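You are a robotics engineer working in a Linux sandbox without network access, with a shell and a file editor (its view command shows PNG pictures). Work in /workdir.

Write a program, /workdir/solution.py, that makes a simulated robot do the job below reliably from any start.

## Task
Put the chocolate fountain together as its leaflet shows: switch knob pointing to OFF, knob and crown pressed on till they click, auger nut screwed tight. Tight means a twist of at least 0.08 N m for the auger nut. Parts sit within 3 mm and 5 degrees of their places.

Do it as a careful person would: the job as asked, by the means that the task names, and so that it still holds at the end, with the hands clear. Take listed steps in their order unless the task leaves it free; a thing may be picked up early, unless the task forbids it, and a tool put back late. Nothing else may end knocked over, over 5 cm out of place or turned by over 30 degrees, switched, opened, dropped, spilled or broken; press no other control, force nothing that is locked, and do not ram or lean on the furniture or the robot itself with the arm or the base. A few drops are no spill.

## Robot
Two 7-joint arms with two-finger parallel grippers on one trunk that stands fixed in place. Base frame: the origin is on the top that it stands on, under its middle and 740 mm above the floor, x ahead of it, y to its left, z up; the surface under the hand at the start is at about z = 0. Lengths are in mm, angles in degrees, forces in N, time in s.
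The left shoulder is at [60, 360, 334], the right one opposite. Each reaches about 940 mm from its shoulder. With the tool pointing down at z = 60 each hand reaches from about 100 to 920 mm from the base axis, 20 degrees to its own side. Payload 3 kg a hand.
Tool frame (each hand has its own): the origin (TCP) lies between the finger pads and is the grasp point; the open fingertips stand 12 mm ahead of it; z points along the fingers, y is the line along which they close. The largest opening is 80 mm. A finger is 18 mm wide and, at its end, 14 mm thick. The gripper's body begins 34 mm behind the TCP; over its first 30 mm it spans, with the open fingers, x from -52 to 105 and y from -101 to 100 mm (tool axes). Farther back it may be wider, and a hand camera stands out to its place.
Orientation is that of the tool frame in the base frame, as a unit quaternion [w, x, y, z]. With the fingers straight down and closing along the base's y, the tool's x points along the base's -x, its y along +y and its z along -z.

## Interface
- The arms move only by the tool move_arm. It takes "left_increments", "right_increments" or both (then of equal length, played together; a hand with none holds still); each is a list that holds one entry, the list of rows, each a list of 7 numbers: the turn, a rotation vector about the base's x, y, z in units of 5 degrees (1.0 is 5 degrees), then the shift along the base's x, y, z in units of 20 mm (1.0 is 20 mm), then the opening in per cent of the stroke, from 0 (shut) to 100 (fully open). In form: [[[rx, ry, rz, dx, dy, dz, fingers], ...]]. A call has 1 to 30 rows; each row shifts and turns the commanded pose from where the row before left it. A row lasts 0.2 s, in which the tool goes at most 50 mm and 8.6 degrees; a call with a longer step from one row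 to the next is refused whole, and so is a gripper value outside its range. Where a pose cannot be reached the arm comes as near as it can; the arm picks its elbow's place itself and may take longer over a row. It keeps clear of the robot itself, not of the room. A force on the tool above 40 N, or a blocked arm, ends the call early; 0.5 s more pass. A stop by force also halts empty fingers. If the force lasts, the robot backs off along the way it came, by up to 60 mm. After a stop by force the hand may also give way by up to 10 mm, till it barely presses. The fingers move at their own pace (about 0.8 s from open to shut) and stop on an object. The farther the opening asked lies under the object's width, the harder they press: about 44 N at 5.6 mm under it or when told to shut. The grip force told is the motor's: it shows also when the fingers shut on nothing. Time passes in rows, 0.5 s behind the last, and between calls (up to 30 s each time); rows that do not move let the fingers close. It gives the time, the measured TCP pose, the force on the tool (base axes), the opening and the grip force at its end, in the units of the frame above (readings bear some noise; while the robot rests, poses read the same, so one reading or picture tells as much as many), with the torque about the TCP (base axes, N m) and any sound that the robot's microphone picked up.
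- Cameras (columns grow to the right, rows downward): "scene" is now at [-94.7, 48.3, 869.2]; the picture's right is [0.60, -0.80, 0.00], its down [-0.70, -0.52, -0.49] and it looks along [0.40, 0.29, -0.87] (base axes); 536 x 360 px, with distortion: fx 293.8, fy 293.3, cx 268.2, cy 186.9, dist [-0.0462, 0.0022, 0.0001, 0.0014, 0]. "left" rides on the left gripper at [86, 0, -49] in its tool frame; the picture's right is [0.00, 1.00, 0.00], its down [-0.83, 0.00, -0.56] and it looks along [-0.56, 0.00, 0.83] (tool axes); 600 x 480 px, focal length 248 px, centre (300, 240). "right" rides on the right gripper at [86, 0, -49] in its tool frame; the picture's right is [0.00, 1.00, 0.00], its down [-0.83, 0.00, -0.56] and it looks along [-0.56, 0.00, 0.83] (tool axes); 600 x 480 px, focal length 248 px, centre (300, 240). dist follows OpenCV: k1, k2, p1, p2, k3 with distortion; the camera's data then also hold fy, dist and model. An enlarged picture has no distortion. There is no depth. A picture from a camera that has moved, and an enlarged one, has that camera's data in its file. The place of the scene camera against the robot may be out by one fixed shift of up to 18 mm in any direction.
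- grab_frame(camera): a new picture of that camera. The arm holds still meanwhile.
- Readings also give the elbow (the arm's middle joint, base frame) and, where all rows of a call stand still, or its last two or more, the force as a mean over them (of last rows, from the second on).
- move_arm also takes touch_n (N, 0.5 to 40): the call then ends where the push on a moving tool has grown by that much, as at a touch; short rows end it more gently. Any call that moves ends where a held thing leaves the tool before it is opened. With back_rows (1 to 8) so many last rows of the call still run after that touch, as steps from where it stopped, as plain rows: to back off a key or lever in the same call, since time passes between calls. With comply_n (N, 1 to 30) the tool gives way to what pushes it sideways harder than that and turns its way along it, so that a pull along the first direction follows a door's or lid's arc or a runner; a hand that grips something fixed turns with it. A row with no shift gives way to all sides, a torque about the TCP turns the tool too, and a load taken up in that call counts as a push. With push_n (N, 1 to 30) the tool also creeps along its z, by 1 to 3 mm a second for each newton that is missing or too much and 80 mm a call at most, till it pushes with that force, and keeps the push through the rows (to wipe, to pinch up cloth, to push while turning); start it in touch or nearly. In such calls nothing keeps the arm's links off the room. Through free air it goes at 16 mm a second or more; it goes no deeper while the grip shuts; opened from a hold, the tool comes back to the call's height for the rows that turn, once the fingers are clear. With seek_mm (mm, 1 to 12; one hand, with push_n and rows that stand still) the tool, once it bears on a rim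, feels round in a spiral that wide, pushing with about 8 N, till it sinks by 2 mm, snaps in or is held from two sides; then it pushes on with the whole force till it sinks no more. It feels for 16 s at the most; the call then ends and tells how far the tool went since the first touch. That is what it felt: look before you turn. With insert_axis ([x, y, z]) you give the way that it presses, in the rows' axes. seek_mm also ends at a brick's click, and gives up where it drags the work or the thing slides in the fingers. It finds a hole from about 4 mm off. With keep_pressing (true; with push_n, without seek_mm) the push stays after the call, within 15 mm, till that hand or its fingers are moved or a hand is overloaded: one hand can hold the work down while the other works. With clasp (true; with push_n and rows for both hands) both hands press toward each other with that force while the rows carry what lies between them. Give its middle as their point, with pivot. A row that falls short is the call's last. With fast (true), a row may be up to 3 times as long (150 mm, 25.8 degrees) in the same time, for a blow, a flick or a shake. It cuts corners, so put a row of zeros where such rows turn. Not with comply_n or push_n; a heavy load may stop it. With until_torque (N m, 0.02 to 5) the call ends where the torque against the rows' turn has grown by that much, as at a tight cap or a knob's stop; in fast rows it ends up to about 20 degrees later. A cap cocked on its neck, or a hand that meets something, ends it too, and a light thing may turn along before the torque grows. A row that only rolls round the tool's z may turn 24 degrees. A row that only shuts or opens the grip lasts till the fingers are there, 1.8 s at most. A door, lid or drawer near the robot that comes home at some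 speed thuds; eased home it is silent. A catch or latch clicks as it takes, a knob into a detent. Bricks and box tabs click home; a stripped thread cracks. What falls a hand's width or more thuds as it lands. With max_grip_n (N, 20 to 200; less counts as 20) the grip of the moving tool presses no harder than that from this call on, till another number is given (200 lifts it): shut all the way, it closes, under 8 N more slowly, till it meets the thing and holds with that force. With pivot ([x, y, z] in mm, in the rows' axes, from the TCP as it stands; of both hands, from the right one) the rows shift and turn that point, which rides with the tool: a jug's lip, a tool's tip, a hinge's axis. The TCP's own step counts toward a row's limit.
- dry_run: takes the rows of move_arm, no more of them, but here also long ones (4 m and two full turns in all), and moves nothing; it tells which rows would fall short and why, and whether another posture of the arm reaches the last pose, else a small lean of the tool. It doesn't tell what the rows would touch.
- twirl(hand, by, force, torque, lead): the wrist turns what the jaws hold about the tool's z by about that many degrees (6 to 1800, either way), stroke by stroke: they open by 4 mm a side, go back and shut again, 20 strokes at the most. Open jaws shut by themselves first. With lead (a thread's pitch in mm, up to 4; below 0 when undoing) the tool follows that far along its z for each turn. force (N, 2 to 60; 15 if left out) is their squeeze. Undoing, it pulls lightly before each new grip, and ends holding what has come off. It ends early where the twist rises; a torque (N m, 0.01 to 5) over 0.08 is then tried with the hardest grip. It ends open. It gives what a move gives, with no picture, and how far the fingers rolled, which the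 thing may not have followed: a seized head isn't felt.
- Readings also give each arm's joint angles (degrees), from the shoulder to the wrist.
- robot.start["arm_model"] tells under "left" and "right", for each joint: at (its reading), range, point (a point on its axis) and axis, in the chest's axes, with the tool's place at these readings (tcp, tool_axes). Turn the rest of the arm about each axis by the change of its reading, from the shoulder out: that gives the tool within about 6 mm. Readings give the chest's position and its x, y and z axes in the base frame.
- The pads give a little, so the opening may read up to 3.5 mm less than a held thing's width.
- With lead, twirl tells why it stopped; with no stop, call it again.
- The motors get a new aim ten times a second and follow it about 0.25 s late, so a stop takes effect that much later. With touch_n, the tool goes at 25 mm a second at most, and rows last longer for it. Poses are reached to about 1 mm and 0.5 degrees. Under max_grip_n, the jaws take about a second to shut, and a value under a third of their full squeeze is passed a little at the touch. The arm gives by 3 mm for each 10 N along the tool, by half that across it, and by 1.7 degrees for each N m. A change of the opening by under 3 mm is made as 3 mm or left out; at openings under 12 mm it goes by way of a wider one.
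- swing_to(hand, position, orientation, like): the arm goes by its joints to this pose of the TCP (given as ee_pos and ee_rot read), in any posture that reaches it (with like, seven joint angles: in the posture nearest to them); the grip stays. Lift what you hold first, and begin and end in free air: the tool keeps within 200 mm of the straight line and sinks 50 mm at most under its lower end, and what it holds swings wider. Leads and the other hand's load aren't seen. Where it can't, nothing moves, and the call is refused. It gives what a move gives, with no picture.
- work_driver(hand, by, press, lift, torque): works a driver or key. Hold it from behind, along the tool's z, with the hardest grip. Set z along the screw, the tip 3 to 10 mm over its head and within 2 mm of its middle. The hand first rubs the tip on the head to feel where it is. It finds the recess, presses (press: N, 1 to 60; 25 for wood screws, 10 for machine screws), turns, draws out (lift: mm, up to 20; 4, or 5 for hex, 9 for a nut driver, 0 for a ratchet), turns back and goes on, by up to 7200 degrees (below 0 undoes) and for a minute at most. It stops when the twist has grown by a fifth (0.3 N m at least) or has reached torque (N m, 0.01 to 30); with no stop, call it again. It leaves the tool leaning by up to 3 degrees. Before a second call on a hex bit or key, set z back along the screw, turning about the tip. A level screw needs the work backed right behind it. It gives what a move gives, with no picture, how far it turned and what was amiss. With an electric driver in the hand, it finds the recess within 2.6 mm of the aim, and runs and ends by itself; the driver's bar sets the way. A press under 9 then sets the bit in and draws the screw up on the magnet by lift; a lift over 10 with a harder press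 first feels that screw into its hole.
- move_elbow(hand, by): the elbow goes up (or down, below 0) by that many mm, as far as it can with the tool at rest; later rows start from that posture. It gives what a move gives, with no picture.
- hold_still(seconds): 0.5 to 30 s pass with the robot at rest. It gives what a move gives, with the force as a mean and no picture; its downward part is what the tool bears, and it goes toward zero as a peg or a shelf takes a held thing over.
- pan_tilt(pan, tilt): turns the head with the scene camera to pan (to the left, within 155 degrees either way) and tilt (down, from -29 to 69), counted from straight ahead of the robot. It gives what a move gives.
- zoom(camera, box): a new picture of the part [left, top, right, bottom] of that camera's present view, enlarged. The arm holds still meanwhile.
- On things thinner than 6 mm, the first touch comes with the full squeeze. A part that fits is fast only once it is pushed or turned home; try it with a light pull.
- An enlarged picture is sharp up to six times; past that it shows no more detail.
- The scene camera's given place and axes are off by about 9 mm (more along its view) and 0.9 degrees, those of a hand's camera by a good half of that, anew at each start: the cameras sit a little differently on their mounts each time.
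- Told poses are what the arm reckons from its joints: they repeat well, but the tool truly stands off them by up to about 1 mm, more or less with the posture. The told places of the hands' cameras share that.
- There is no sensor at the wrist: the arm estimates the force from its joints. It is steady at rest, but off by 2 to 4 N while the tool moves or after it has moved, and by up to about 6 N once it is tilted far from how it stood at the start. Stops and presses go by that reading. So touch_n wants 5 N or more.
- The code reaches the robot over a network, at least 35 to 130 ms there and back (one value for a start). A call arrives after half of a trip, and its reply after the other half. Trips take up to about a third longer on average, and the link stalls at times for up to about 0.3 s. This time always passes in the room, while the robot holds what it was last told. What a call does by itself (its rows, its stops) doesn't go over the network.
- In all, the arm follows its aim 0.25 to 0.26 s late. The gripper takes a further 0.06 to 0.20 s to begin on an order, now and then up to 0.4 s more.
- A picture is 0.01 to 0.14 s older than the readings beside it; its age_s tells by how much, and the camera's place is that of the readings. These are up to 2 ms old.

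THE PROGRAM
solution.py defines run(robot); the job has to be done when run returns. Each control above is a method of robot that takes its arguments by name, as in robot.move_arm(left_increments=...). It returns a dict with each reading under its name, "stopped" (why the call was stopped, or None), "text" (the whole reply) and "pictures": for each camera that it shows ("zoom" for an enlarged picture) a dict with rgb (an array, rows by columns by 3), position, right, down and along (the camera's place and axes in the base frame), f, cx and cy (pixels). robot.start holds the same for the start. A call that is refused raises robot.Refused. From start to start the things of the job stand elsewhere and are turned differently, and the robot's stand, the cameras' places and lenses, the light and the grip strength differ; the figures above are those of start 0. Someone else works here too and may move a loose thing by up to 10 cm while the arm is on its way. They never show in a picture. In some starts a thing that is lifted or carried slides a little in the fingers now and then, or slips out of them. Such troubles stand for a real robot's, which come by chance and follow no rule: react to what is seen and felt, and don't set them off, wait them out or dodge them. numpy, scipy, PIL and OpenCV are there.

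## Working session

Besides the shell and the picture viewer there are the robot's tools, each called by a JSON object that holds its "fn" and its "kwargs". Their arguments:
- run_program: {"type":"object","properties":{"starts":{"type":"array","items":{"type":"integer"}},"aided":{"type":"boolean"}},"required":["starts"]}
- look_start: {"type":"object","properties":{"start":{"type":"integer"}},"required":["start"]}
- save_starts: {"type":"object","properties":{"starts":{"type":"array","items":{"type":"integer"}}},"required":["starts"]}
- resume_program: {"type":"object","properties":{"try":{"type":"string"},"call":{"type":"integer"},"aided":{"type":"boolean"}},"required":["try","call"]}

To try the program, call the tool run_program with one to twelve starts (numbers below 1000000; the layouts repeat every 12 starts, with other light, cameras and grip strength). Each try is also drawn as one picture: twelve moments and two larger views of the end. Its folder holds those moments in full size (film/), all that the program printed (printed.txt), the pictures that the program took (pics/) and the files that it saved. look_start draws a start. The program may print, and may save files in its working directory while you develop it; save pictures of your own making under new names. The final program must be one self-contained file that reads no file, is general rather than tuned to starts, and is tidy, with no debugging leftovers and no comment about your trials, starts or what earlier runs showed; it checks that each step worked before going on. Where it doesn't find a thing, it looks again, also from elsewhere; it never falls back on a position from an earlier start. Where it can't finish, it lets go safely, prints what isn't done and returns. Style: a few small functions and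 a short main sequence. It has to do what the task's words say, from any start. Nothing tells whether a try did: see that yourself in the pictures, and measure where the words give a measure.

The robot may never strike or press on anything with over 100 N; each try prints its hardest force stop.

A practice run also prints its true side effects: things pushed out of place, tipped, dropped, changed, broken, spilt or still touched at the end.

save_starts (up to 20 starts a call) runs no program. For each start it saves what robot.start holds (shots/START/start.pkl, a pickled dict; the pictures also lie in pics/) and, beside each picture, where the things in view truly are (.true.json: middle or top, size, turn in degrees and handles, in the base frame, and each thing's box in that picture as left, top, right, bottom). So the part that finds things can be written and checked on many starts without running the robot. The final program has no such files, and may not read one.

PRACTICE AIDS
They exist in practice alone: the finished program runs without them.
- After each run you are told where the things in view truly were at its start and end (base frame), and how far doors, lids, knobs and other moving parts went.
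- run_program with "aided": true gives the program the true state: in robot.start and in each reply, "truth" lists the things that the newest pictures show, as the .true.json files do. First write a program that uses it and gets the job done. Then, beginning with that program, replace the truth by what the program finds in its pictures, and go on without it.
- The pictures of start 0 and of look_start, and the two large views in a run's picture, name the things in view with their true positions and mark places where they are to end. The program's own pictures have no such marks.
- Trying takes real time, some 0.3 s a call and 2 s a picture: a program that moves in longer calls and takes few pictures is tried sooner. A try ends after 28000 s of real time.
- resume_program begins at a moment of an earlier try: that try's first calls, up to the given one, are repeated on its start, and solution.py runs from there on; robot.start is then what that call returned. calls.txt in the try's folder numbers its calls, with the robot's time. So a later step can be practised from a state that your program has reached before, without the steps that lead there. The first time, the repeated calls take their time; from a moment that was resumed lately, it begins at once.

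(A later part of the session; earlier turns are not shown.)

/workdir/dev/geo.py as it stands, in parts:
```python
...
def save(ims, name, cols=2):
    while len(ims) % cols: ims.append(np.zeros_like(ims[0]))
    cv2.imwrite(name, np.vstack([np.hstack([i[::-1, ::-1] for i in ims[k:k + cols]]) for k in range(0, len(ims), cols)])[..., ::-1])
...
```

View /workdir/runs/067_start189/film.png

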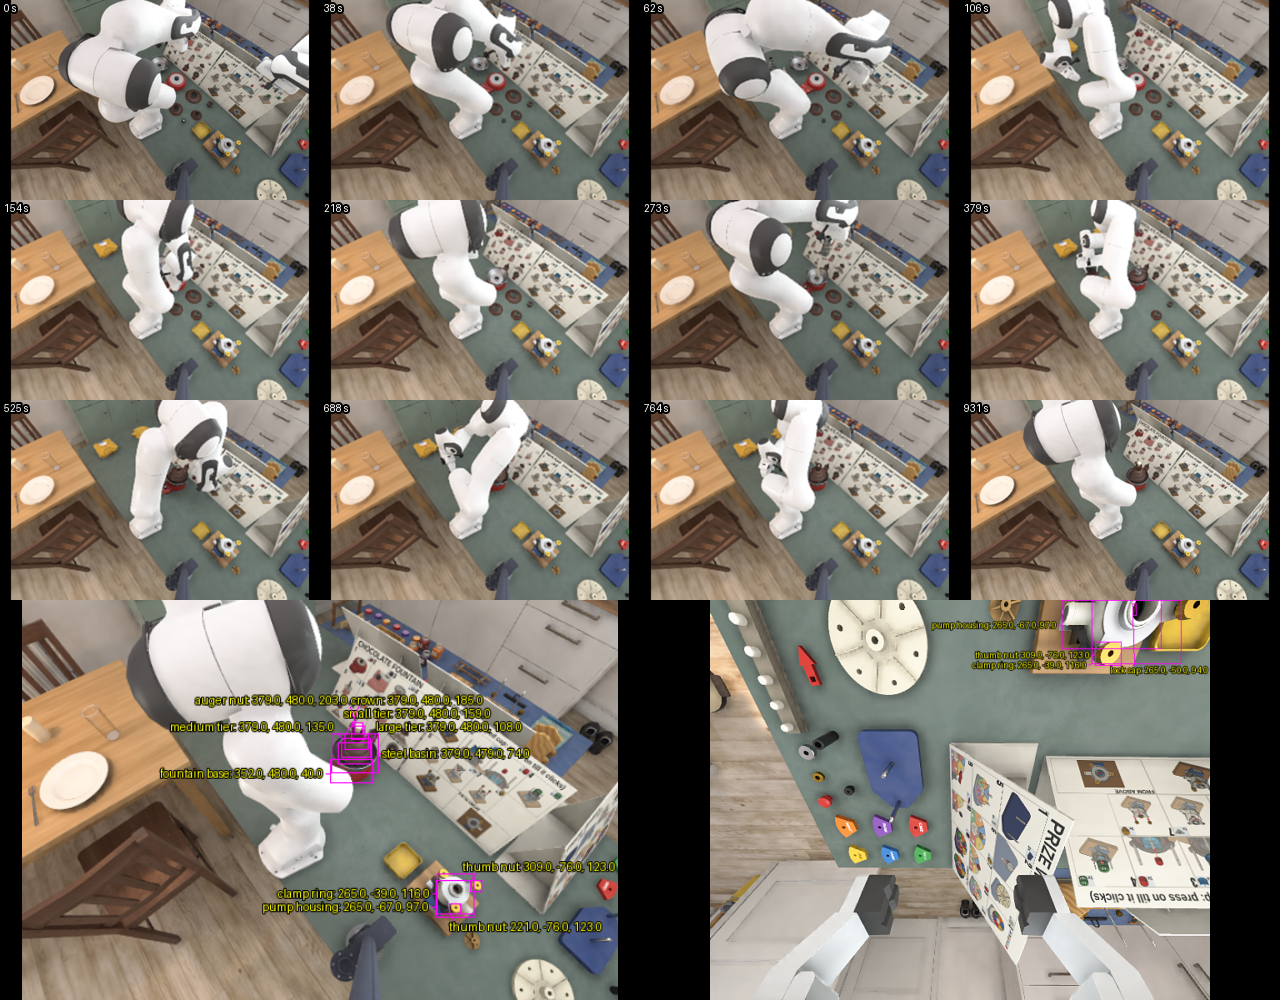

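```bash
cd /workdir && cat src/5_job.py
```

```text
# ---------------------------------------------------------------- finding the parts

PARKING = {'left': shift(200, 780, 350) @ pointing_down(60), 'right': shift(400, -260, 400) @ pointing_down(0)}
LOOKOUTS = [shift(325, y, 325) @ pointing_down(0, -20) for y in (270, 480, 720)]
SLIDES = [5, 1.5, 7, 4, 14, 8], [6, 2, 13, 6, 14, 25]      # how far a part may slide in the fingers: a little, a lot
SPOTS = np.array(list(product(np.arange(-20, 490, 4.), np.arange(50, 1000, 4.), [0.])))


class Cell:
    """The robot, where the parts are known to be, and which of them are mounted."""

    def __init__(self, robot):
        self.robot, self.rng = robot, np.random.default_rng(0)
        self.left, self.right = Arm(robot, 'left'), Arm(robot, 'right')
        self.where, self.mounted, self.fastened = {}, list(FIXED), set()
        self.views, self.before = [], []        # the latest survey, and the first one of this step
        self.misses = []                        # the tool's poses in the grasps of this step that failed

    def room(self, ignore=()):
        """For each of the SPOTS, how far it is from the leaflets and the known parts."""
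        return np.min([LEAFLETS[0] - SPOTS[:, 0]]
                      + [norm(SPOTS[:, :2] - apply(pose, np.array([[x, y, 0]]))[:, :2], axis=1) - outer
                         for part, pose in self.where.items() if part not in ignore
                         for x, y, _, _, outer, *_ in part.solids], 0)

    def place_base(self, pose):
        self.where.update({part: pose @ shift(*part.seat) for part in FIXED})

    def seat(self, part):
        """Where a part belongs."""
        below = self.where[part.onto] if part.onto in self.mounted else self.where[BASE] @ shift(*part.seat)
        return upright(below, part.seat[2])

    def threaded(self, part):
        """Whether a loose part is somewhere on the way down to its seat."""
        return part.onto is not None and norm((self.where[part] - self.seat(part))[:2, 3]) < 15

    def lowered(self, part):
        """Whether a loose part is on its seat, or so near it that it may be pressed, screwed or tapped home."""
        rise = self.where[part][2, 3] - part.seat[2]
        return self.threaded(part) and abs(rise) < (25 if part in TIERS else part.snug + 2.5)

    def others(self, part):
        return {other: pose for other, pose in self.where.items() if other is not part}

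    def scene(self, arm):
        """Everything that may hide an edge from this arm's camera."""
        return {**self.where, arm.part: arm.pose @ arm.held} if arm.part else self.where


def park(cell, arm):
    if norm((arm.pose - PARKING[arm.side])[:3, 3]) > 5:
        reach(cell, arm, [[PARKING[arm.side]]])


def overlook(cell, arm, point, heading):
    """Bring the hand to a point or above it, as upright as it can, heading that far from straight outward."""
    outward = shift(*point) @ turn(z=np.degrees(np.arctan2(*(point - arm.points[0])[1::-1])))
    ways = list(product((0, 40, 80, 130), (0, 12, 24, 36, 48), (0, -30, 30, -60, 60)))
    chains = [[outward @ shift(z=z) @ turn(y=lean) @ pointing_down(heading + angle)] for z, lean, angle in ways]
    reach(cell, arm, chains, bias=np.abs(ways) @ [2, 3, 2])


def locate(cell, part, z=0.):
    """Find a standing part in the survey pictures; None if they do not show it."""
    spots = SPOTS[cell.room() > 0.6 * part.radius] + [0, 0, z]
    scores = scan(cell.views, part, spots)
    merit = [0.3, 0.7] @ np.sort(scores, 0)[-2:]
    best = merit.argmax()
    if merit[best] < 0.45:
        return None
    return fit([cell.views[scores[:, best].argmax()]], part, shift(*spots[best]), [4, 4, 0, 0, 0, 180],
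               [2, 2, 0, 0, 0], cell.where)[0]


def take_stock(cell):
    """Note where the survey shows the parts whose places are not known."""
    for part in (BASIN, LARGE, MEDIUM, SMALL, TOWER, STAND, CROWN, NUT, KNOB):
        if part not in cell.where and (pose := locate(cell, part)) is not None:
            cell.where[part] = pose
    if AUGER not in cell.where and STAND in cell.where:
        cell.where[AUGER] = cell.where[STAND] @ shift(z=12)


def survey(cell, spread=0.):
    """Look over the table and note what stands on it; `spread` varies the places to look from."""
    arm, views = cell.left, {}
    for index in (0, 1, 2) if arm.pose[1, 3] < 480 else (2, 1, 0):
        aside = shift(*spread * cell.rng.uniform([0, -70, 0], [60, 70, 70]))
        reach(cell, arm, [[aside @ LOOKOUTS[index] @ turn(z=spread * cell.rng.uniform(-25, 25))]])
        views[index] = look(arm)
    known, cell.where, cell.views = cell.where, {}, [views[index] for index in range(3)]
    shown = BASIN if BASIN in cell.mounted else BASE
    pose = locate(cell, shown, shown.seat[2])
    if pose is None or shown in known and norm((pose - known[shown])[:2, 3]) < 15:
        cell.where = {part: known[part] for part in cell.mounted if part in known}
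    elif shown is BASE:
        cell.where = {part: pose @ shift(*part.seat) for part in cell.mounted}
    else:
        cell.where = {part: shift(*(pose - known[BASIN])[:2, 3]) @ known[part] for part in cell.mounted}
    take_stock(cell)


def newcomers(cell, part):
    """The places where the survey shows the most change since the step began."""
    points = np.concatenate([SPOTS + [0, 0, z] for z in range(12, 230, 8)])
    votes = []
    for old, new in zip(cell.before, cell.views):
        change = norm(np.array([new.tints - old.tints, new.tints]) * [0.35, 1.2, 1.2], axis=3).min(0).clip(0, 0.25)
        change = cv2.GaussianBlur(cv2.erode(change, np.ones((3, 3))), (0, 0), 0.35 * part.size)
        pixels = new.project(points)
        votes.append(sample(change, pixels[:, None])[:, 0] * new.inside(pixels))
    merit = [0.1, 0.6, 0.3] @ np.sort(votes, 0) * (1 - points[:, 2] / 600)
    for _ in range(5):
        best = points[merit.argmax()]
        yield best
        merit[norm(points - best, axis=1) < 1.5 * part.size + 25] = 0


def rummage(cell, arm, part, hints):
    """Look closely, at these poses and wherever something has changed, for a part that may lie any way up."""
    middle, best, needed = shift(z=part.height / 2), None, 0.62
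    for point in [*((pose @ middle)[:3, 3] for pose in hints if pose is not None), *newcomers(cell, part)]:
        views = []
        for heading in -90, 90:
            with suppress(OutOfReach):
                overlook(cell, arm, point + [0, 0, 40 + 2 * part.size], heading)
                views.append(look(arm, part, shift(*point) @ inv(middle), part.size))
        if views:
            pose, share = any_way_up(views, part, point, cell.others(part))
            if share > needed:
                best, needed = pose, share
            if share > 0.72:
                break
    cell.where.pop(part, None)
    if best is not None:
        cell.where[part] = upright(best, best[2, 3]) if tilt_of(best) < 3 else best
        take_stock(cell)


def find(cell, arm, part):
    """Survey the table for a part; after a mishap, or if it does not show, search on."""
    last = cell.where.get(part)
    arm.fingers(80)
    survey(cell)
    if cell.before and part is not BASE:
        rummage(cell, arm, part, [last, cell.where.get(part)])
    cell.before = cell.before or cell.views
    for _ in range(2):
        if part not in cell.where:
            survey(cell, 1)
    if part not in cell.where:
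        raise Stuck(f'the {part.name} is not to be seen')


def examine(cell, arm, part, ranges, leeway=(2, 2, 1, 0, 0)):
    """Measure a part's pose in an enlarged picture."""
    view = look(arm, part, cell.where[part], max(ranges[:3]) + 2)
    pose, share = fit([view], part, cell.where[part], ranges, leeway, cell.scene(arm))
    if share < 0.6:
        raise Stuck(f'the {part.name} is not where it was expected')
    cell.where[part] = pose
    return view


def calibrate(cell, arm):
    """Find how the camera truly sits on the hand: seen from all sides, the base must come out at one place."""
    start, sightings = cell.where[BASE][:3, 3].copy(), []
    for height, heading in (110, -90), (110, 90), (230, 90), (230, -90):
        overlook(cell, arm, start + [0, 0, height], heading)
        view = examine(cell, arm, BASE, [25, 25, 20, 0, 0, 15], (9, 9, 9, 0, 0))
        sightings.append((view.told, inv(view.camera) @ cell.where[BASE]))

    def scatter(values):
        places = [(told @ nudges(values[:6]) @ local)[:3, 3] - [*values[6:], 0] for told, local in sightings]
        return np.r_[np.ravel(places), values[:3] / 60, values[3:6] / 3]

    result = least_squares(scatter, [0] * 6 + [*start[:2]])
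    if np.abs(result.fun).max() > 2:
        raise Stuck('the base moved while the camera was being calibrated')
    arm.correction = nudges(result.x[:6])
    mean = np.mean([told @ arm.correction @ local for told, local in sightings], 0)
    cell.place_base(shift(*result.x[6:]) @ turn(z=yaw_of(mean)))


# ---------------------------------------------------------------- handling

@dataclass
class Grips:
    holds: np.ndarray       # poses of the tool in the part's frame
    costs: np.ndarray
    width: float            # of the part between the fingers


def approach(part, pose, grip):
    """The tool clear of the part, above it if it stands and else drawn back, and the tool at this grip."""
    tool = pose @ grip
    if tilt_of(pose) < 5 and tilt_of(grip) > 120:
        return [shift(z=part.height - part.grip_z + 37) @ tool, tool]
    return [tool @ shift(z=-45), tool]


def lowest(cell, part, held):
    """The tool's pose with the part on its seat, or as near to it as the auger's tip lets the palm come."""
    tool = cell.seat(part) @ inv(held)
    if AUGER in cell.mounted:
        tool[2, 3] = max(tool[2, 3], cell.where[AUGER][2, 3] + AUGER.height + 2 - PALM)
    return tool


def feeds(cell, part, held):
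    """For each way that the part fits: the tool drawn aside to see the seat, above the seat, and on it."""
    chains = []
    for angle in np.arange(0, 360, part.period or 30):
        above = shift(z=part.travel + 12) @ cell.seat(part) @ turn(z=angle) @ inv(held)
        aside = shift(*-(part.radius + 12) * (part is not BASIN) * above[:2, 0], 25) @ above
        chains.append([aside, above, shift(z=3) @ lowest(cell, part, held @ turn(z=-angle))])
    return chains


def beneath(cell, part):
    return [other for other in cell.mounted if other.seat[:2] == part.seat[:2]]


def ring(part, lean):
    """Grips from all round a standing part, in its frame, with the hand leaning that far from its axis."""
    return [shift(z=part.grip_z) @ pointing_down(heading, -lean) @ shift(z=-lean / 11)
            for heading in range(0, 360, 60 if part is BASIN else 6 if lean > 40 else 15)]


def mounting_grips(cell, arm, part):
    """The grips by which the arm can mount a part, and what each costs."""
    holds, costs = [], []
    for lean in (lean for lean in (0, 8, 19, 31) if lean <= part.lean):
        grips = ring(part, lean)
        groups = [feeds(cell, part, inv(grip)) for grip in (grips if part.period else grips[:1])]
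        holds += grips
        costs += [*np.full(len(grips), 1.5 * lean) + 2 * least_costs(cell, arm, groups, [part, *beneath(cell, part)])]
    return Grips(np.array(holds)[np.isfinite(costs)], np.array(costs)[np.isfinite(costs)], part.width)


def moving_grips(part):
    """The grips by which a standing part may be moved."""
    leans = (0, 8) if part is BASIN else (0, 8, 19, 31, 41, 48, 55)
    holds, costs = zip(*((grip, 1.5 * lean) for lean in leans for grip in ring(part, lean)))
    return Grips(np.array(holds), np.array(costs), part.width)


def rescuing_grips(part, pose, handle, shy=0.):
    """The grips from above on one handle of a part that lies anyhow; best those by which it can be stood up.

    Where there is little room, the fingers may stop `shy` of their full depth.
    """
    uphill = np.degrees(np.arctan2(pose[2, 1], pose[2, 0]))
    tools = pose @ handle.holds(uphill + np.arange(0, 360, 18), np.arange(-180, 180, 7.5))
    tools = tools[tools[:, 2, 2] < -0.3] @ shift(z=-shy)
    tips = np.array(list(product((-9, 9), (-handle.width / 2 - 20, handle.width / 2 + 20), [12])))
    lifts = np.maximum(0, 2 - apply(tools, tips)[..., 2].min(1))
    tools[:, 2, 3] += lifts
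    holds, hand = inv(pose) @ tools, np.r_[HAND, finger_balls(handle.width + 12)]
    balls = apply(holds, hand[:, :3])
    free = (part.distances(np.eye(4), balls).min(2) > hand[:, 3]).all(1) & (lifts < 8)
    heights = np.dstack([balls[..., 2], norm(balls[..., :2], axis=2)]) @ polar(1, part.steady) - hand[:, 3]
    stands = heights[:, :len(HAND)].min(1) > 10
    costs = 1.5 * np.degrees(np.arccos(-holds[:, 2, 2].clip(-1, 1))) + 150 * ~stands + 5 * lifts
    return Grips(holds[free], costs[free], handle.width)


def level_grips(part, pose):
    """Grips with level jaws from all sides: good enough to move a small part, however it comes to sit in them."""
    x, y, z = (pose @ shift(z=part.height / 2))[:3, 3]
    ways = np.array(list(product(range(0, 360, 10), range(-50, 51, 10))))
    tools = [shift(x, y, max(z, 13)) @ pointing_down(*way) @ shift(z=-3) for way in ways]
    return Grips(inv(pose) @ tools, np.abs(ways[:, 1]), np.hypot(2 * part.radius, part.height) - 4)


def misgivings(cell, tools):
    """What each of these poses of the tool costs for being like a grasp that failed."""
    likeness = [(norm((tools - miss)[:, :3, 3], axis=1) < 25) * (tools[:, :3, 1] @ miss[:3, 1]) ** 4
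                * (tools[:, :3, 2] @ miss[:3, 2]) ** 4 for miss in cell.misses]
    return 300 * np.sum(likeness, 0)


def hover(cell, arm, part, grips, lift=None):
    """Bring the open hand over a part and, if it stands, look closely; returns the grip that the hand is set for."""
    arm.fingers(grips.width + 12)
    z = cell.where[part][2, 3]
    for turned in (15,) if part is BASE else (180, 15) if part.period else (0,):
        chains = [approach(part, cell.where[part], grip) for grip in grips.holds]
        if lift is not None:
            chains = [[clear, tool, lift @ tool] for clear, tool in chains]
        costs = grips.costs + misgivings(cell, cell.where[part] @ grips.holds)
        grip = grips.holds[reach(cell, arm, chains, [part], costs)]
        if tilt_of(cell.where[part]) > 1 or arm is cell.right:      # its camera is not calibrated
            break
        examine(cell, arm, part, [10, 10, 0, 0, 0, turned])
        cell.where[part][2, 3] = z
    return grip


def grasp(cell, arm, part, grips, lift=None):
    """Grip a part in the best of these ways that leave room for the lift; failing that, draw the hand back."""
    grip = hover(cell, arm, part, grips, lift)
    clear, tool = approach(part, cell.where[part], grip)
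    arm.move(clear)
    if arm.move(tool, speed=25, touch_n=7)['stopped']:
        arm.move(arm.aim @ shift(z=-1), speed=10)
    if norm(difference(arm.pose, tool)[0]) < 6:
        arm.fingers(0)
    if not 0.8 < arm.gap < grips.width + 7:
        arm.fingers(grips.width + 12)
< truncated lines 314-377 >
...nd[1] * min(40, len(view.outline(part, found[0], part.edges, {})[0])))
    if share < 0.66:
        raise Stuck(f'the {part.name} is not to be seen in the fingers')
    arm.held = inv(view.tool) @ pose


def release(cell, arm):
    """Open the fingers and draw them up."""
    part, arm.part = arm.part, None
    cell.where[part] = arm.pose @ arm.held
    arm.fingers(min(80, arm.gap + 13))
    arm.move(approach(part, arm.aim @ arm.held, inv(arm.held))[0], speed=50)


def free_spots(cell, arm, part):
    """Some bare places on the table with room for the part and the hand, the handiest first."""
    bare = np.min([view.off_tint(SPOTS, part.radius + 8, 0, 0, 0, 0).max(1) for view in cell.views], 0) < 0.3
    room = np.minimum(cell.room(), SPOTS[:, 1] - NEIGHBOUR[0] - 100) - part.radius
    own, builder = (norm(SPOTS[:, :2] - each.points[0, :2], axis=1) for each in (arm, cell.left))
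    merit = np.minimum(room, 50) - 0.1 * np.abs(builder - 420) - 0.3 * np.maximum(0, 320 - builder)
    merit -= 0.5 * np.maximum(0, SPOTS[:, 0] - BRINK)
    spots, open_ = [], bare & (room > 10) & (builder > 150 + part.radius) & (own < 820)
    while open_.any() and len(spots) < 12:
        spots.append(SPOTS[open_][merit[open_].argmax()])
        open_ &= norm(SPOTS - spots[-1], axis=1) > 45
    return spots


def set_down(cell, arm, tilts):
    """Put the held part on a free spot where it can be gripped well, at the first of these tilts that will do."""
    part, grip, lying = arm.part, inv(arm.held), tilts[0] > 45
    places = [shift(*spot) @ turn(z=angle) for spot in free_spots(cell, arm, part) for angle in range(0, 360, 30)]
    axis = np.cross(grip[:3, 2], [0, 0, -1])
    tipped = [resting(part, turn(*tilt * axis / (norm(axis) + 1e-9))) for tilt in tilts]
    rest = tipped[0] if lying else np.eye(4)
    later = rescuing_grips(part, rest, part.handles[0]) if lying else mounting_grips(cell, cell.left, part)
    some = np.argsort(later.costs)[::len(later.costs) // 25 + 1]
    groups = [[[tool] for tool in place @ rest @ later.holds[some]] for place in places]
    costs = least_costs(cell, cell.left, groups, [part], np.tile(later.costs[some], len(places))).clip(0, 800)
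    costs = np.repeat(costs.reshape(-1, 12).min(1), 12) if part.period < 360 and not lying else costs
    poses = [shift(z=3) @ place @ pose for pose in tipped for place in places]
    chains = [[shift(z=40) @ pose @ grip, *approach(part, pose, grip)[::-1]] for pose in poses]
    costs = np.add.outer(20 * np.array(tilts), costs + np.arange(len(places)) / 2)
    index = reach(cell, arm, chains, bias=costs.ravel())
    if not arm.move(shift(z=9) @ chains[index][1], speed=25, touch_n=8)['stopped']:
        arm.move(shift(z=-6) @ chains[index][1], speed=8, touch_n=6)
    release(cell, arm)
    cell.where[part] = shift(z=-3) @ poses[index]


def hand_over(cell, giver, taker):
    """Turn the held part's top toward the other hand and let that take it."""
    part, grips = giver.part, moving_grips(giver.part)
    stages = [shift(x, y, 350) @ turn(z=heading) @ turn(y=tilt)
              for x, y, heading, tilt in product((320, 420), (0, 100), (-120, -90, -60), (60, 75, 90, 105))]
    costs = least_costs(cell, taker, [[[tool] for tool in stage @ ring(part, 8)[::2]] for stage in stages])
    tools = np.array([stage @ turn(z=angle) @ inv(giver.held) for stage in stages for angle in range(0, 360, 20)])
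    chains = [[tool, tool @ shift(z=-60)] for tool in tools]
    reach(cell, giver, chains, bias=np.repeat(2 * costs, 18) + 80 * tools[:, 2, 2])
    check_hold(giver)
    cell.where[part] = giver.pose @ giver.held
    try:
        grasp(cell, taker, part, grips)
    finally:
        del cell.where[part]
    giver.part = None
    giver.fingers(giver.gap + 10)
    giver.move(giver.aim @ shift(z=-60), speed=40)
    park(cell, giver)
    check_hold(taker)


def stand(cell, arm):
    """Stand the held part on the table, as upright as the hand can get it, so that it rights itself."""
    tilts = tilt_of(turn(x=180) @ arm.held) - np.array([90, 75, 63, 58, 54, 48, 40, 25, 20])
    set_down(cell, arm, [0, *tilts[(tilts > 0) & (tilts < arm.part.steady)]])


def lay_down(cell, arm):
    """Lower the held part onto a free spot till it touches, however it hangs in the fingers."""
    tools = [shift(*spot[:2], 14) @ pointing_down(heading)
             for spot in free_spots(cell, arm, arm.part) for heading in range(0, 360, 30)]
    chains = [[shift(z=2 * arm.part.size + 20) @ tool] for tool in tools]
    index = reach(cell, arm, chains, bias=np.arange(len(tools)) / 2)
    arm.move(tools[index], speed=25, touch_n=6)
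    release(cell, arm)


def empty_hands(cell):
    """Put down what is held: standing if that can be done, else on its side, by way of the other hand, or anyhow."""
    left, right = cell.left, cell.right
    if left.part:
        with suppress(OutOfReach):
            stand(cell, left)
    if left.part in (AUGER, TOWER) or left.part is NUT and tilt_of(left.held) > 70:     # no room for a second hand
        with suppress(OutOfReach):
            set_down(cell, left, [90, 100])
    if left.part:
        with suppress(Stuck):
            hand_over(cell, left, right)
    if right.part:
        with suppress(OutOfReach):
            stand(cell, right)
    if right.part:
        lay_down(cell, right)
    park(cell, right)
    if left.part:
        lay_down(cell, left)


def fetch(cell, arm, part):
    """Get a part into the hand; one that cannot be gripped fit for mounting is first put down in a better way."""
    grips = mounting_grips(cell, arm, part)
    for _ in range(5):
        with suppress(OutOfReach):
            return pick(cell, arm, part, grips)
        if not pick_anyhow(cell, arm, part):
            park(cell, arm)
            if not pick_anyhow(cell, cell.right, part):
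                break
        empty_hands(cell)
        if part not in cell.where or tilt_of(cell.where[part]) > 1:
            find(cell, arm, part)
    raise OutOfReach(f'the hand cannot get a good grip on the {part.name}')


def make_room(cell, arm):
    """Lift the base a little and set it outward if it stands too near the arm for an upright hand."""
    start = cell.where[BASE][:3, 3]
    reach_out = norm(SPOTS[:, :2] - arm.points[0, :2], axis=1)
    if norm(start[:2] - arm.points[0, :2]) > 315:
        return
    crowding = 5 * np.maximum(0, 335 - reach_out) + 3 * np.maximum(0, 95 - cell.room(FIXED))
    outward = shift(*SPOTS[np.argmin(norm(SPOTS - start, axis=1) + crowding)] - start)
    grips = moving_grips(BASE)
    grips.costs += least_costs(cell, arm, [[[outward @ tool]] for tool in cell.where[BASE] @ grips.holds], FIXED)
    grasp(cell, arm, BASE, grips)
    arm.move(*[shift(z=7), shift(z=7) @ outward, outward] @ arm.aim, speed=25)
    release(cell, arm)
    calibrate(cell, arm)


def hemmed_in(cell, arm, part):
    """Whether the fountain, once built up to this part, would leave the hand no good way to it."""
    toward = (cell.where[part] - cell.where[BASE])[:2, 3]
    margin, future = shift(*10 * toward / norm(toward)), copy(cell)
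    future.where = cell.where | {other: margin @ cell.seat(other) for other in STEPS[:STEPS.index(part)]}
    arm.fingers(part.width + 12)
    return not plan(future, arm, [approach(part, cell.where[part], grip) for grip in moving_grips(part).holds], [part])


def move_aside(cell, arm, part):
    """Stand a part on a free spot."""
    empty_hands(cell)
    find(cell, arm, part)
    fetch(cell, arm, part)
    empty_hands(cell)


# ---------------------------------------------------------------- mounting

def align(arm, pose):
    """Go to a pose, and correct it till the readings put the held part's foot where it should be."""
    for _ in range(4):
        arm.move(pose, pose, speed=30)
        if norm(((arm.pose - pose) @ arm.held)[:2, 3]) < 0.45:
            break


def lower(arm, goal):
    """Go gently down to this pose, feeling for the way in if something is met; tells whether it got there."""
    arm.move(shift(z=-2) @ goal, speed=14, touch_n=12)
    if arm.pose[2, 3] > goal[2, 3]:
        arm.move(arm.aim, arm.aim, push_n=9, seek_mm=2, insert_axis=[0, 0, -1])
        arm.aim = arm.pose
        arm.move(shift(*(arm.pose - goal)[:2, 3], -2) @ goal, speed=14, touch_n=12)
    return arm.pose[2, 3] < goal[2, 3]


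def feed(cell, arm):
    """Line the held part up with its seat and lower it till it is free no more; tells whether it went on."""
    part = arm.part
    check_hold(arm)
    index = reach(cell, arm, feeds(cell, part, arm.held), beneath(cell, part))
    if part is not BASIN:       # which hides its seat
        examine(cell, arm, part.onto, [6, 6, 0, 0, 0, 15 * (part is TOWER)], (2, 2, part.onto.radius > 20, 0, 0))
    arm.move(*[feeds(cell, part, arm.held)[index][1]] * 2, speed=60)
    check_hold(arm)
    if part is NUT and (tilt_of(turn(x=180) @ arm.held) > 3 or norm(arm.held[:2, 3]) > 2.5):
        raise Stuck('the auger nut is askew in the fingers')
    _, above, goal = feeds(cell, part, arm.held)[index]
    align(arm, shift(z=-9) @ above)
    if not (went_on := lower(arm, shift(z=part.snug) @ goal)):
        arm.move(above, speed=30)
    return went_on


def press(arm):
    """Push the held part down till it clicks; tells whether it did."""
    start, rest = arm.aim, arm.force[2]
    while not arm.clicked and arm.force[2] - rest < 33 and arm.aim[2, 3] > start[2, 3] - 20:
        arm.move(shift(z=-1.2) @ arm.aim, speed=6)
    arm.move(shift(z=max(0, arm.force[2] - rest) / 3.3) @ arm.aim, speed=10)
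    return arm.clicked


def screw(arm):
    """Turn the held nut down; tells whether it became tight."""
    arm.move(shift(z=-5) @ arm.aim, speed=4, touch_n=5)
    for _ in range(6):
        reply = arm.read(arm.robot.twirl(hand=arm.side, by=1800, force=20, torque=0.13, lead=1))
        arm.aim = arm.pose
        if reply['stopped']:
            return 'twist' in reply['stopped']
    return False


def point(cell, arm):
    """Turn the held knob on its shaft till it points to OFF, which is away from the basin."""
    knob = arm.aim @ arm.held
    arm.move(knob @ turn(z=-yaw_of(inv(cell.seat(KNOB)) @ knob)) @ inv(arm.held), speed=15)


def fasten(cell, arm):
    """Press or screw the held part home if it needs that, and let go of it."""
    part = arm.part
    if part.snug and part not in cell.fastened and (screw if part is NUT else press)(arm):
        cell.fastened.add(part)
    if part is KNOB:
        point(cell, arm)
    release(cell, arm)
    if part.snug and part not in cell.fastened:
        raise Stuck(f'the {part.name} is not fast')


def tap(cell, arm, part):
    """Free a tier that has jammed on the tower by a touch on the high side of its skirt."""
    high = np.degrees(np.arctan2(*-cell.where[part][1::-1, 2]))
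    rise = cell.where[part][2, 3] - part.seat[2] + 0.8 * part.radius * np.sin(np.radians(tilt_of(cell.where[part])))
    ways = list(product(range(-60, 61, 20), (15, 30, 45), (0, 90, 180, 270)))
    ends = [shift(*cell.seat(part)[:3, 3]) @ turn(z=high + angle) @ shift(0.8 * part.radius, 0, 10) @ turn(y=lean)
            @ pointing_down(heading) @ shift(z=-15) for angle, lean, heading in ways]
    arm.fingers(0)
    index = reach(cell, arm, [[shift(z=rise + 20) @ end, end] for end in ends], [part], np.abs(ways) @ [2, 0, 0])
    start = arm.aim
    arm.move(ends[index], speed=15, touch_n=7)
    arm.move(start, speed=40)


def seated(cell, arm, part):
    """See whether the part sits on its seat."""
    seat = cell.seat(part)
    cell.where[part] = seat @ turn(z=yaw_of(cell.where[part]) - yaw_of(seat))
    ranges = [4, 4, 25, 12, 12, 0] if part in TIERS else [3, 3, 6, 0, 0, 10]
    examine(cell, arm, part, ranges, (2, 2, 3, 0, 0) if part in cell.fastened else (2, 2, 3, 1, 1))
    offset, spin = difference(seat, cell.where[part])
    return norm(offset) < 2.7 and tilt_of(cell.where[part]) < 3 and (part is not KNOB or abs(spin[2]) < 4)


def verify(cell, arm, part):
    """Note the part as mounted once it is seen on its seat, if need be from other sides."""
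    for heading in (None, 90, -90, 60, -60):
        if heading:
            arm.fingers(80)
            overlook(cell, arm, cell.seat(part)[:3, 3] + [0, 0, part.height + part.travel], heading)
        with suppress(Stuck):
            if seated(cell, arm, part):
                cell.where[part] = upright(cell.where[part], part.seat[2])
                return cell.mounted.append(part)
            if part in TIERS and heading:
                tap(cell, arm, part)
    raise Stuck(f'the {part.name} does not sit right')


def install(cell, arm, part):
    """Mount a part, going on from wherever it is; what is on its seat already is never pulled off."""
    empty_hands(cell)
    if part in cell.fastened:
        cell.where[part] = cell.seat(part)
    else:
        find(cell, arm, part)
    if not cell.lowered(part):
        if part is BASIN and norm((cell.where[BASIN] - cell.where[BASE])[:2, 3]) > 140:     # it does not cover the base
            hover(cell, arm, BASE, moving_grips(BASE))
            cell.place_base(cell.where[BASE])
        fetch(cell, arm, part)
        if not any(feed(cell, arm) for _ in range(3)):
            raise Stuck(f'the {part.name} does not go on')
    elif part.snug:
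        grasp(cell, arm, part, mounting_grips(cell, arm, part))
    if arm.part:
        fasten(cell, arm)
    verify(cell, arm, part)


def prepare(cell, arm, part):
    find(cell, arm, part)
    calibrate(cell, arm)
    make_room(cell, arm)


def persist(cell, step, part):
    """Do a step; after a mishap, get the hand clear and try again."""
    arm, cell.before, cell.misses = cell.left, [], []
    for tries_left in reversed(range(6)):
        try:
            return step(cell, arm, part)
        except (Stuck, cell.robot.Refused) as trouble:
            print(f'Trouble: {trouble}.')
            if not tries_left:
                raise
        if not arm.part:
            arm.fingers(max(arm.opening, min(80, arm.gap + 13)))
        arm.move(shift(z=30) @ arm.aim, speed=50)


def keep_in_reach(cell):
    """Before the basin is on, move aside the parts that it would hem in."""
    for part in STEPS[2:]:
        if BASIN not in cell.mounted and part in cell.where and hemmed_in(cell, cell.left, part):
            with suppress(Stuck):
                persist(cell, move_aside, part)


def withdraw(cell):
    """Put down whatever is still held and get the hands clear."""
    for arm in cell.right, cell.left:
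        with suppress(Stuck, cell.robot.Refused):
            if arm.part:
                lay_down(cell, arm)
            park(cell, arm)


def run(robot):
    cell = Cell(robot)
    try:
        park(cell, cell.right)
        persist(cell, prepare, BASE)
        for part in STEPS:
            keep_in_reach(cell)
            persist(cell, install, part)
    except (Stuck, robot.Refused):
        print('Not done:', ', '.join(part.name for part in STEPS if part not in cell.mounted))
    withdraw(cell)
```

```bash
cd /workdir && ls runs/067_start189/pics | tail -8 && python3 - <<'E'
from PIL import Image
import glob
ims=[]
for s in (183,186,189,190):
    f=sorted(glob.glob(f'runs/067_start{s}/pics/*zoom*.png'))[-1]
    ims.append(Image.open(f).convert('RGB').resize((450,360)))
W=Image.new('RGB',(900,720))
for i,m in enumerate(ims): W.paste(m,((i%2)*450,(i//2)*360))
W.save('dev/final_zooms.png')
E
```

```text
539_zoom.json
539_zoom.png
542_zoom.json
542_zoom.png
544_zoom.json
544_zoom.png
555_zoom.json
555_zoom.png
```

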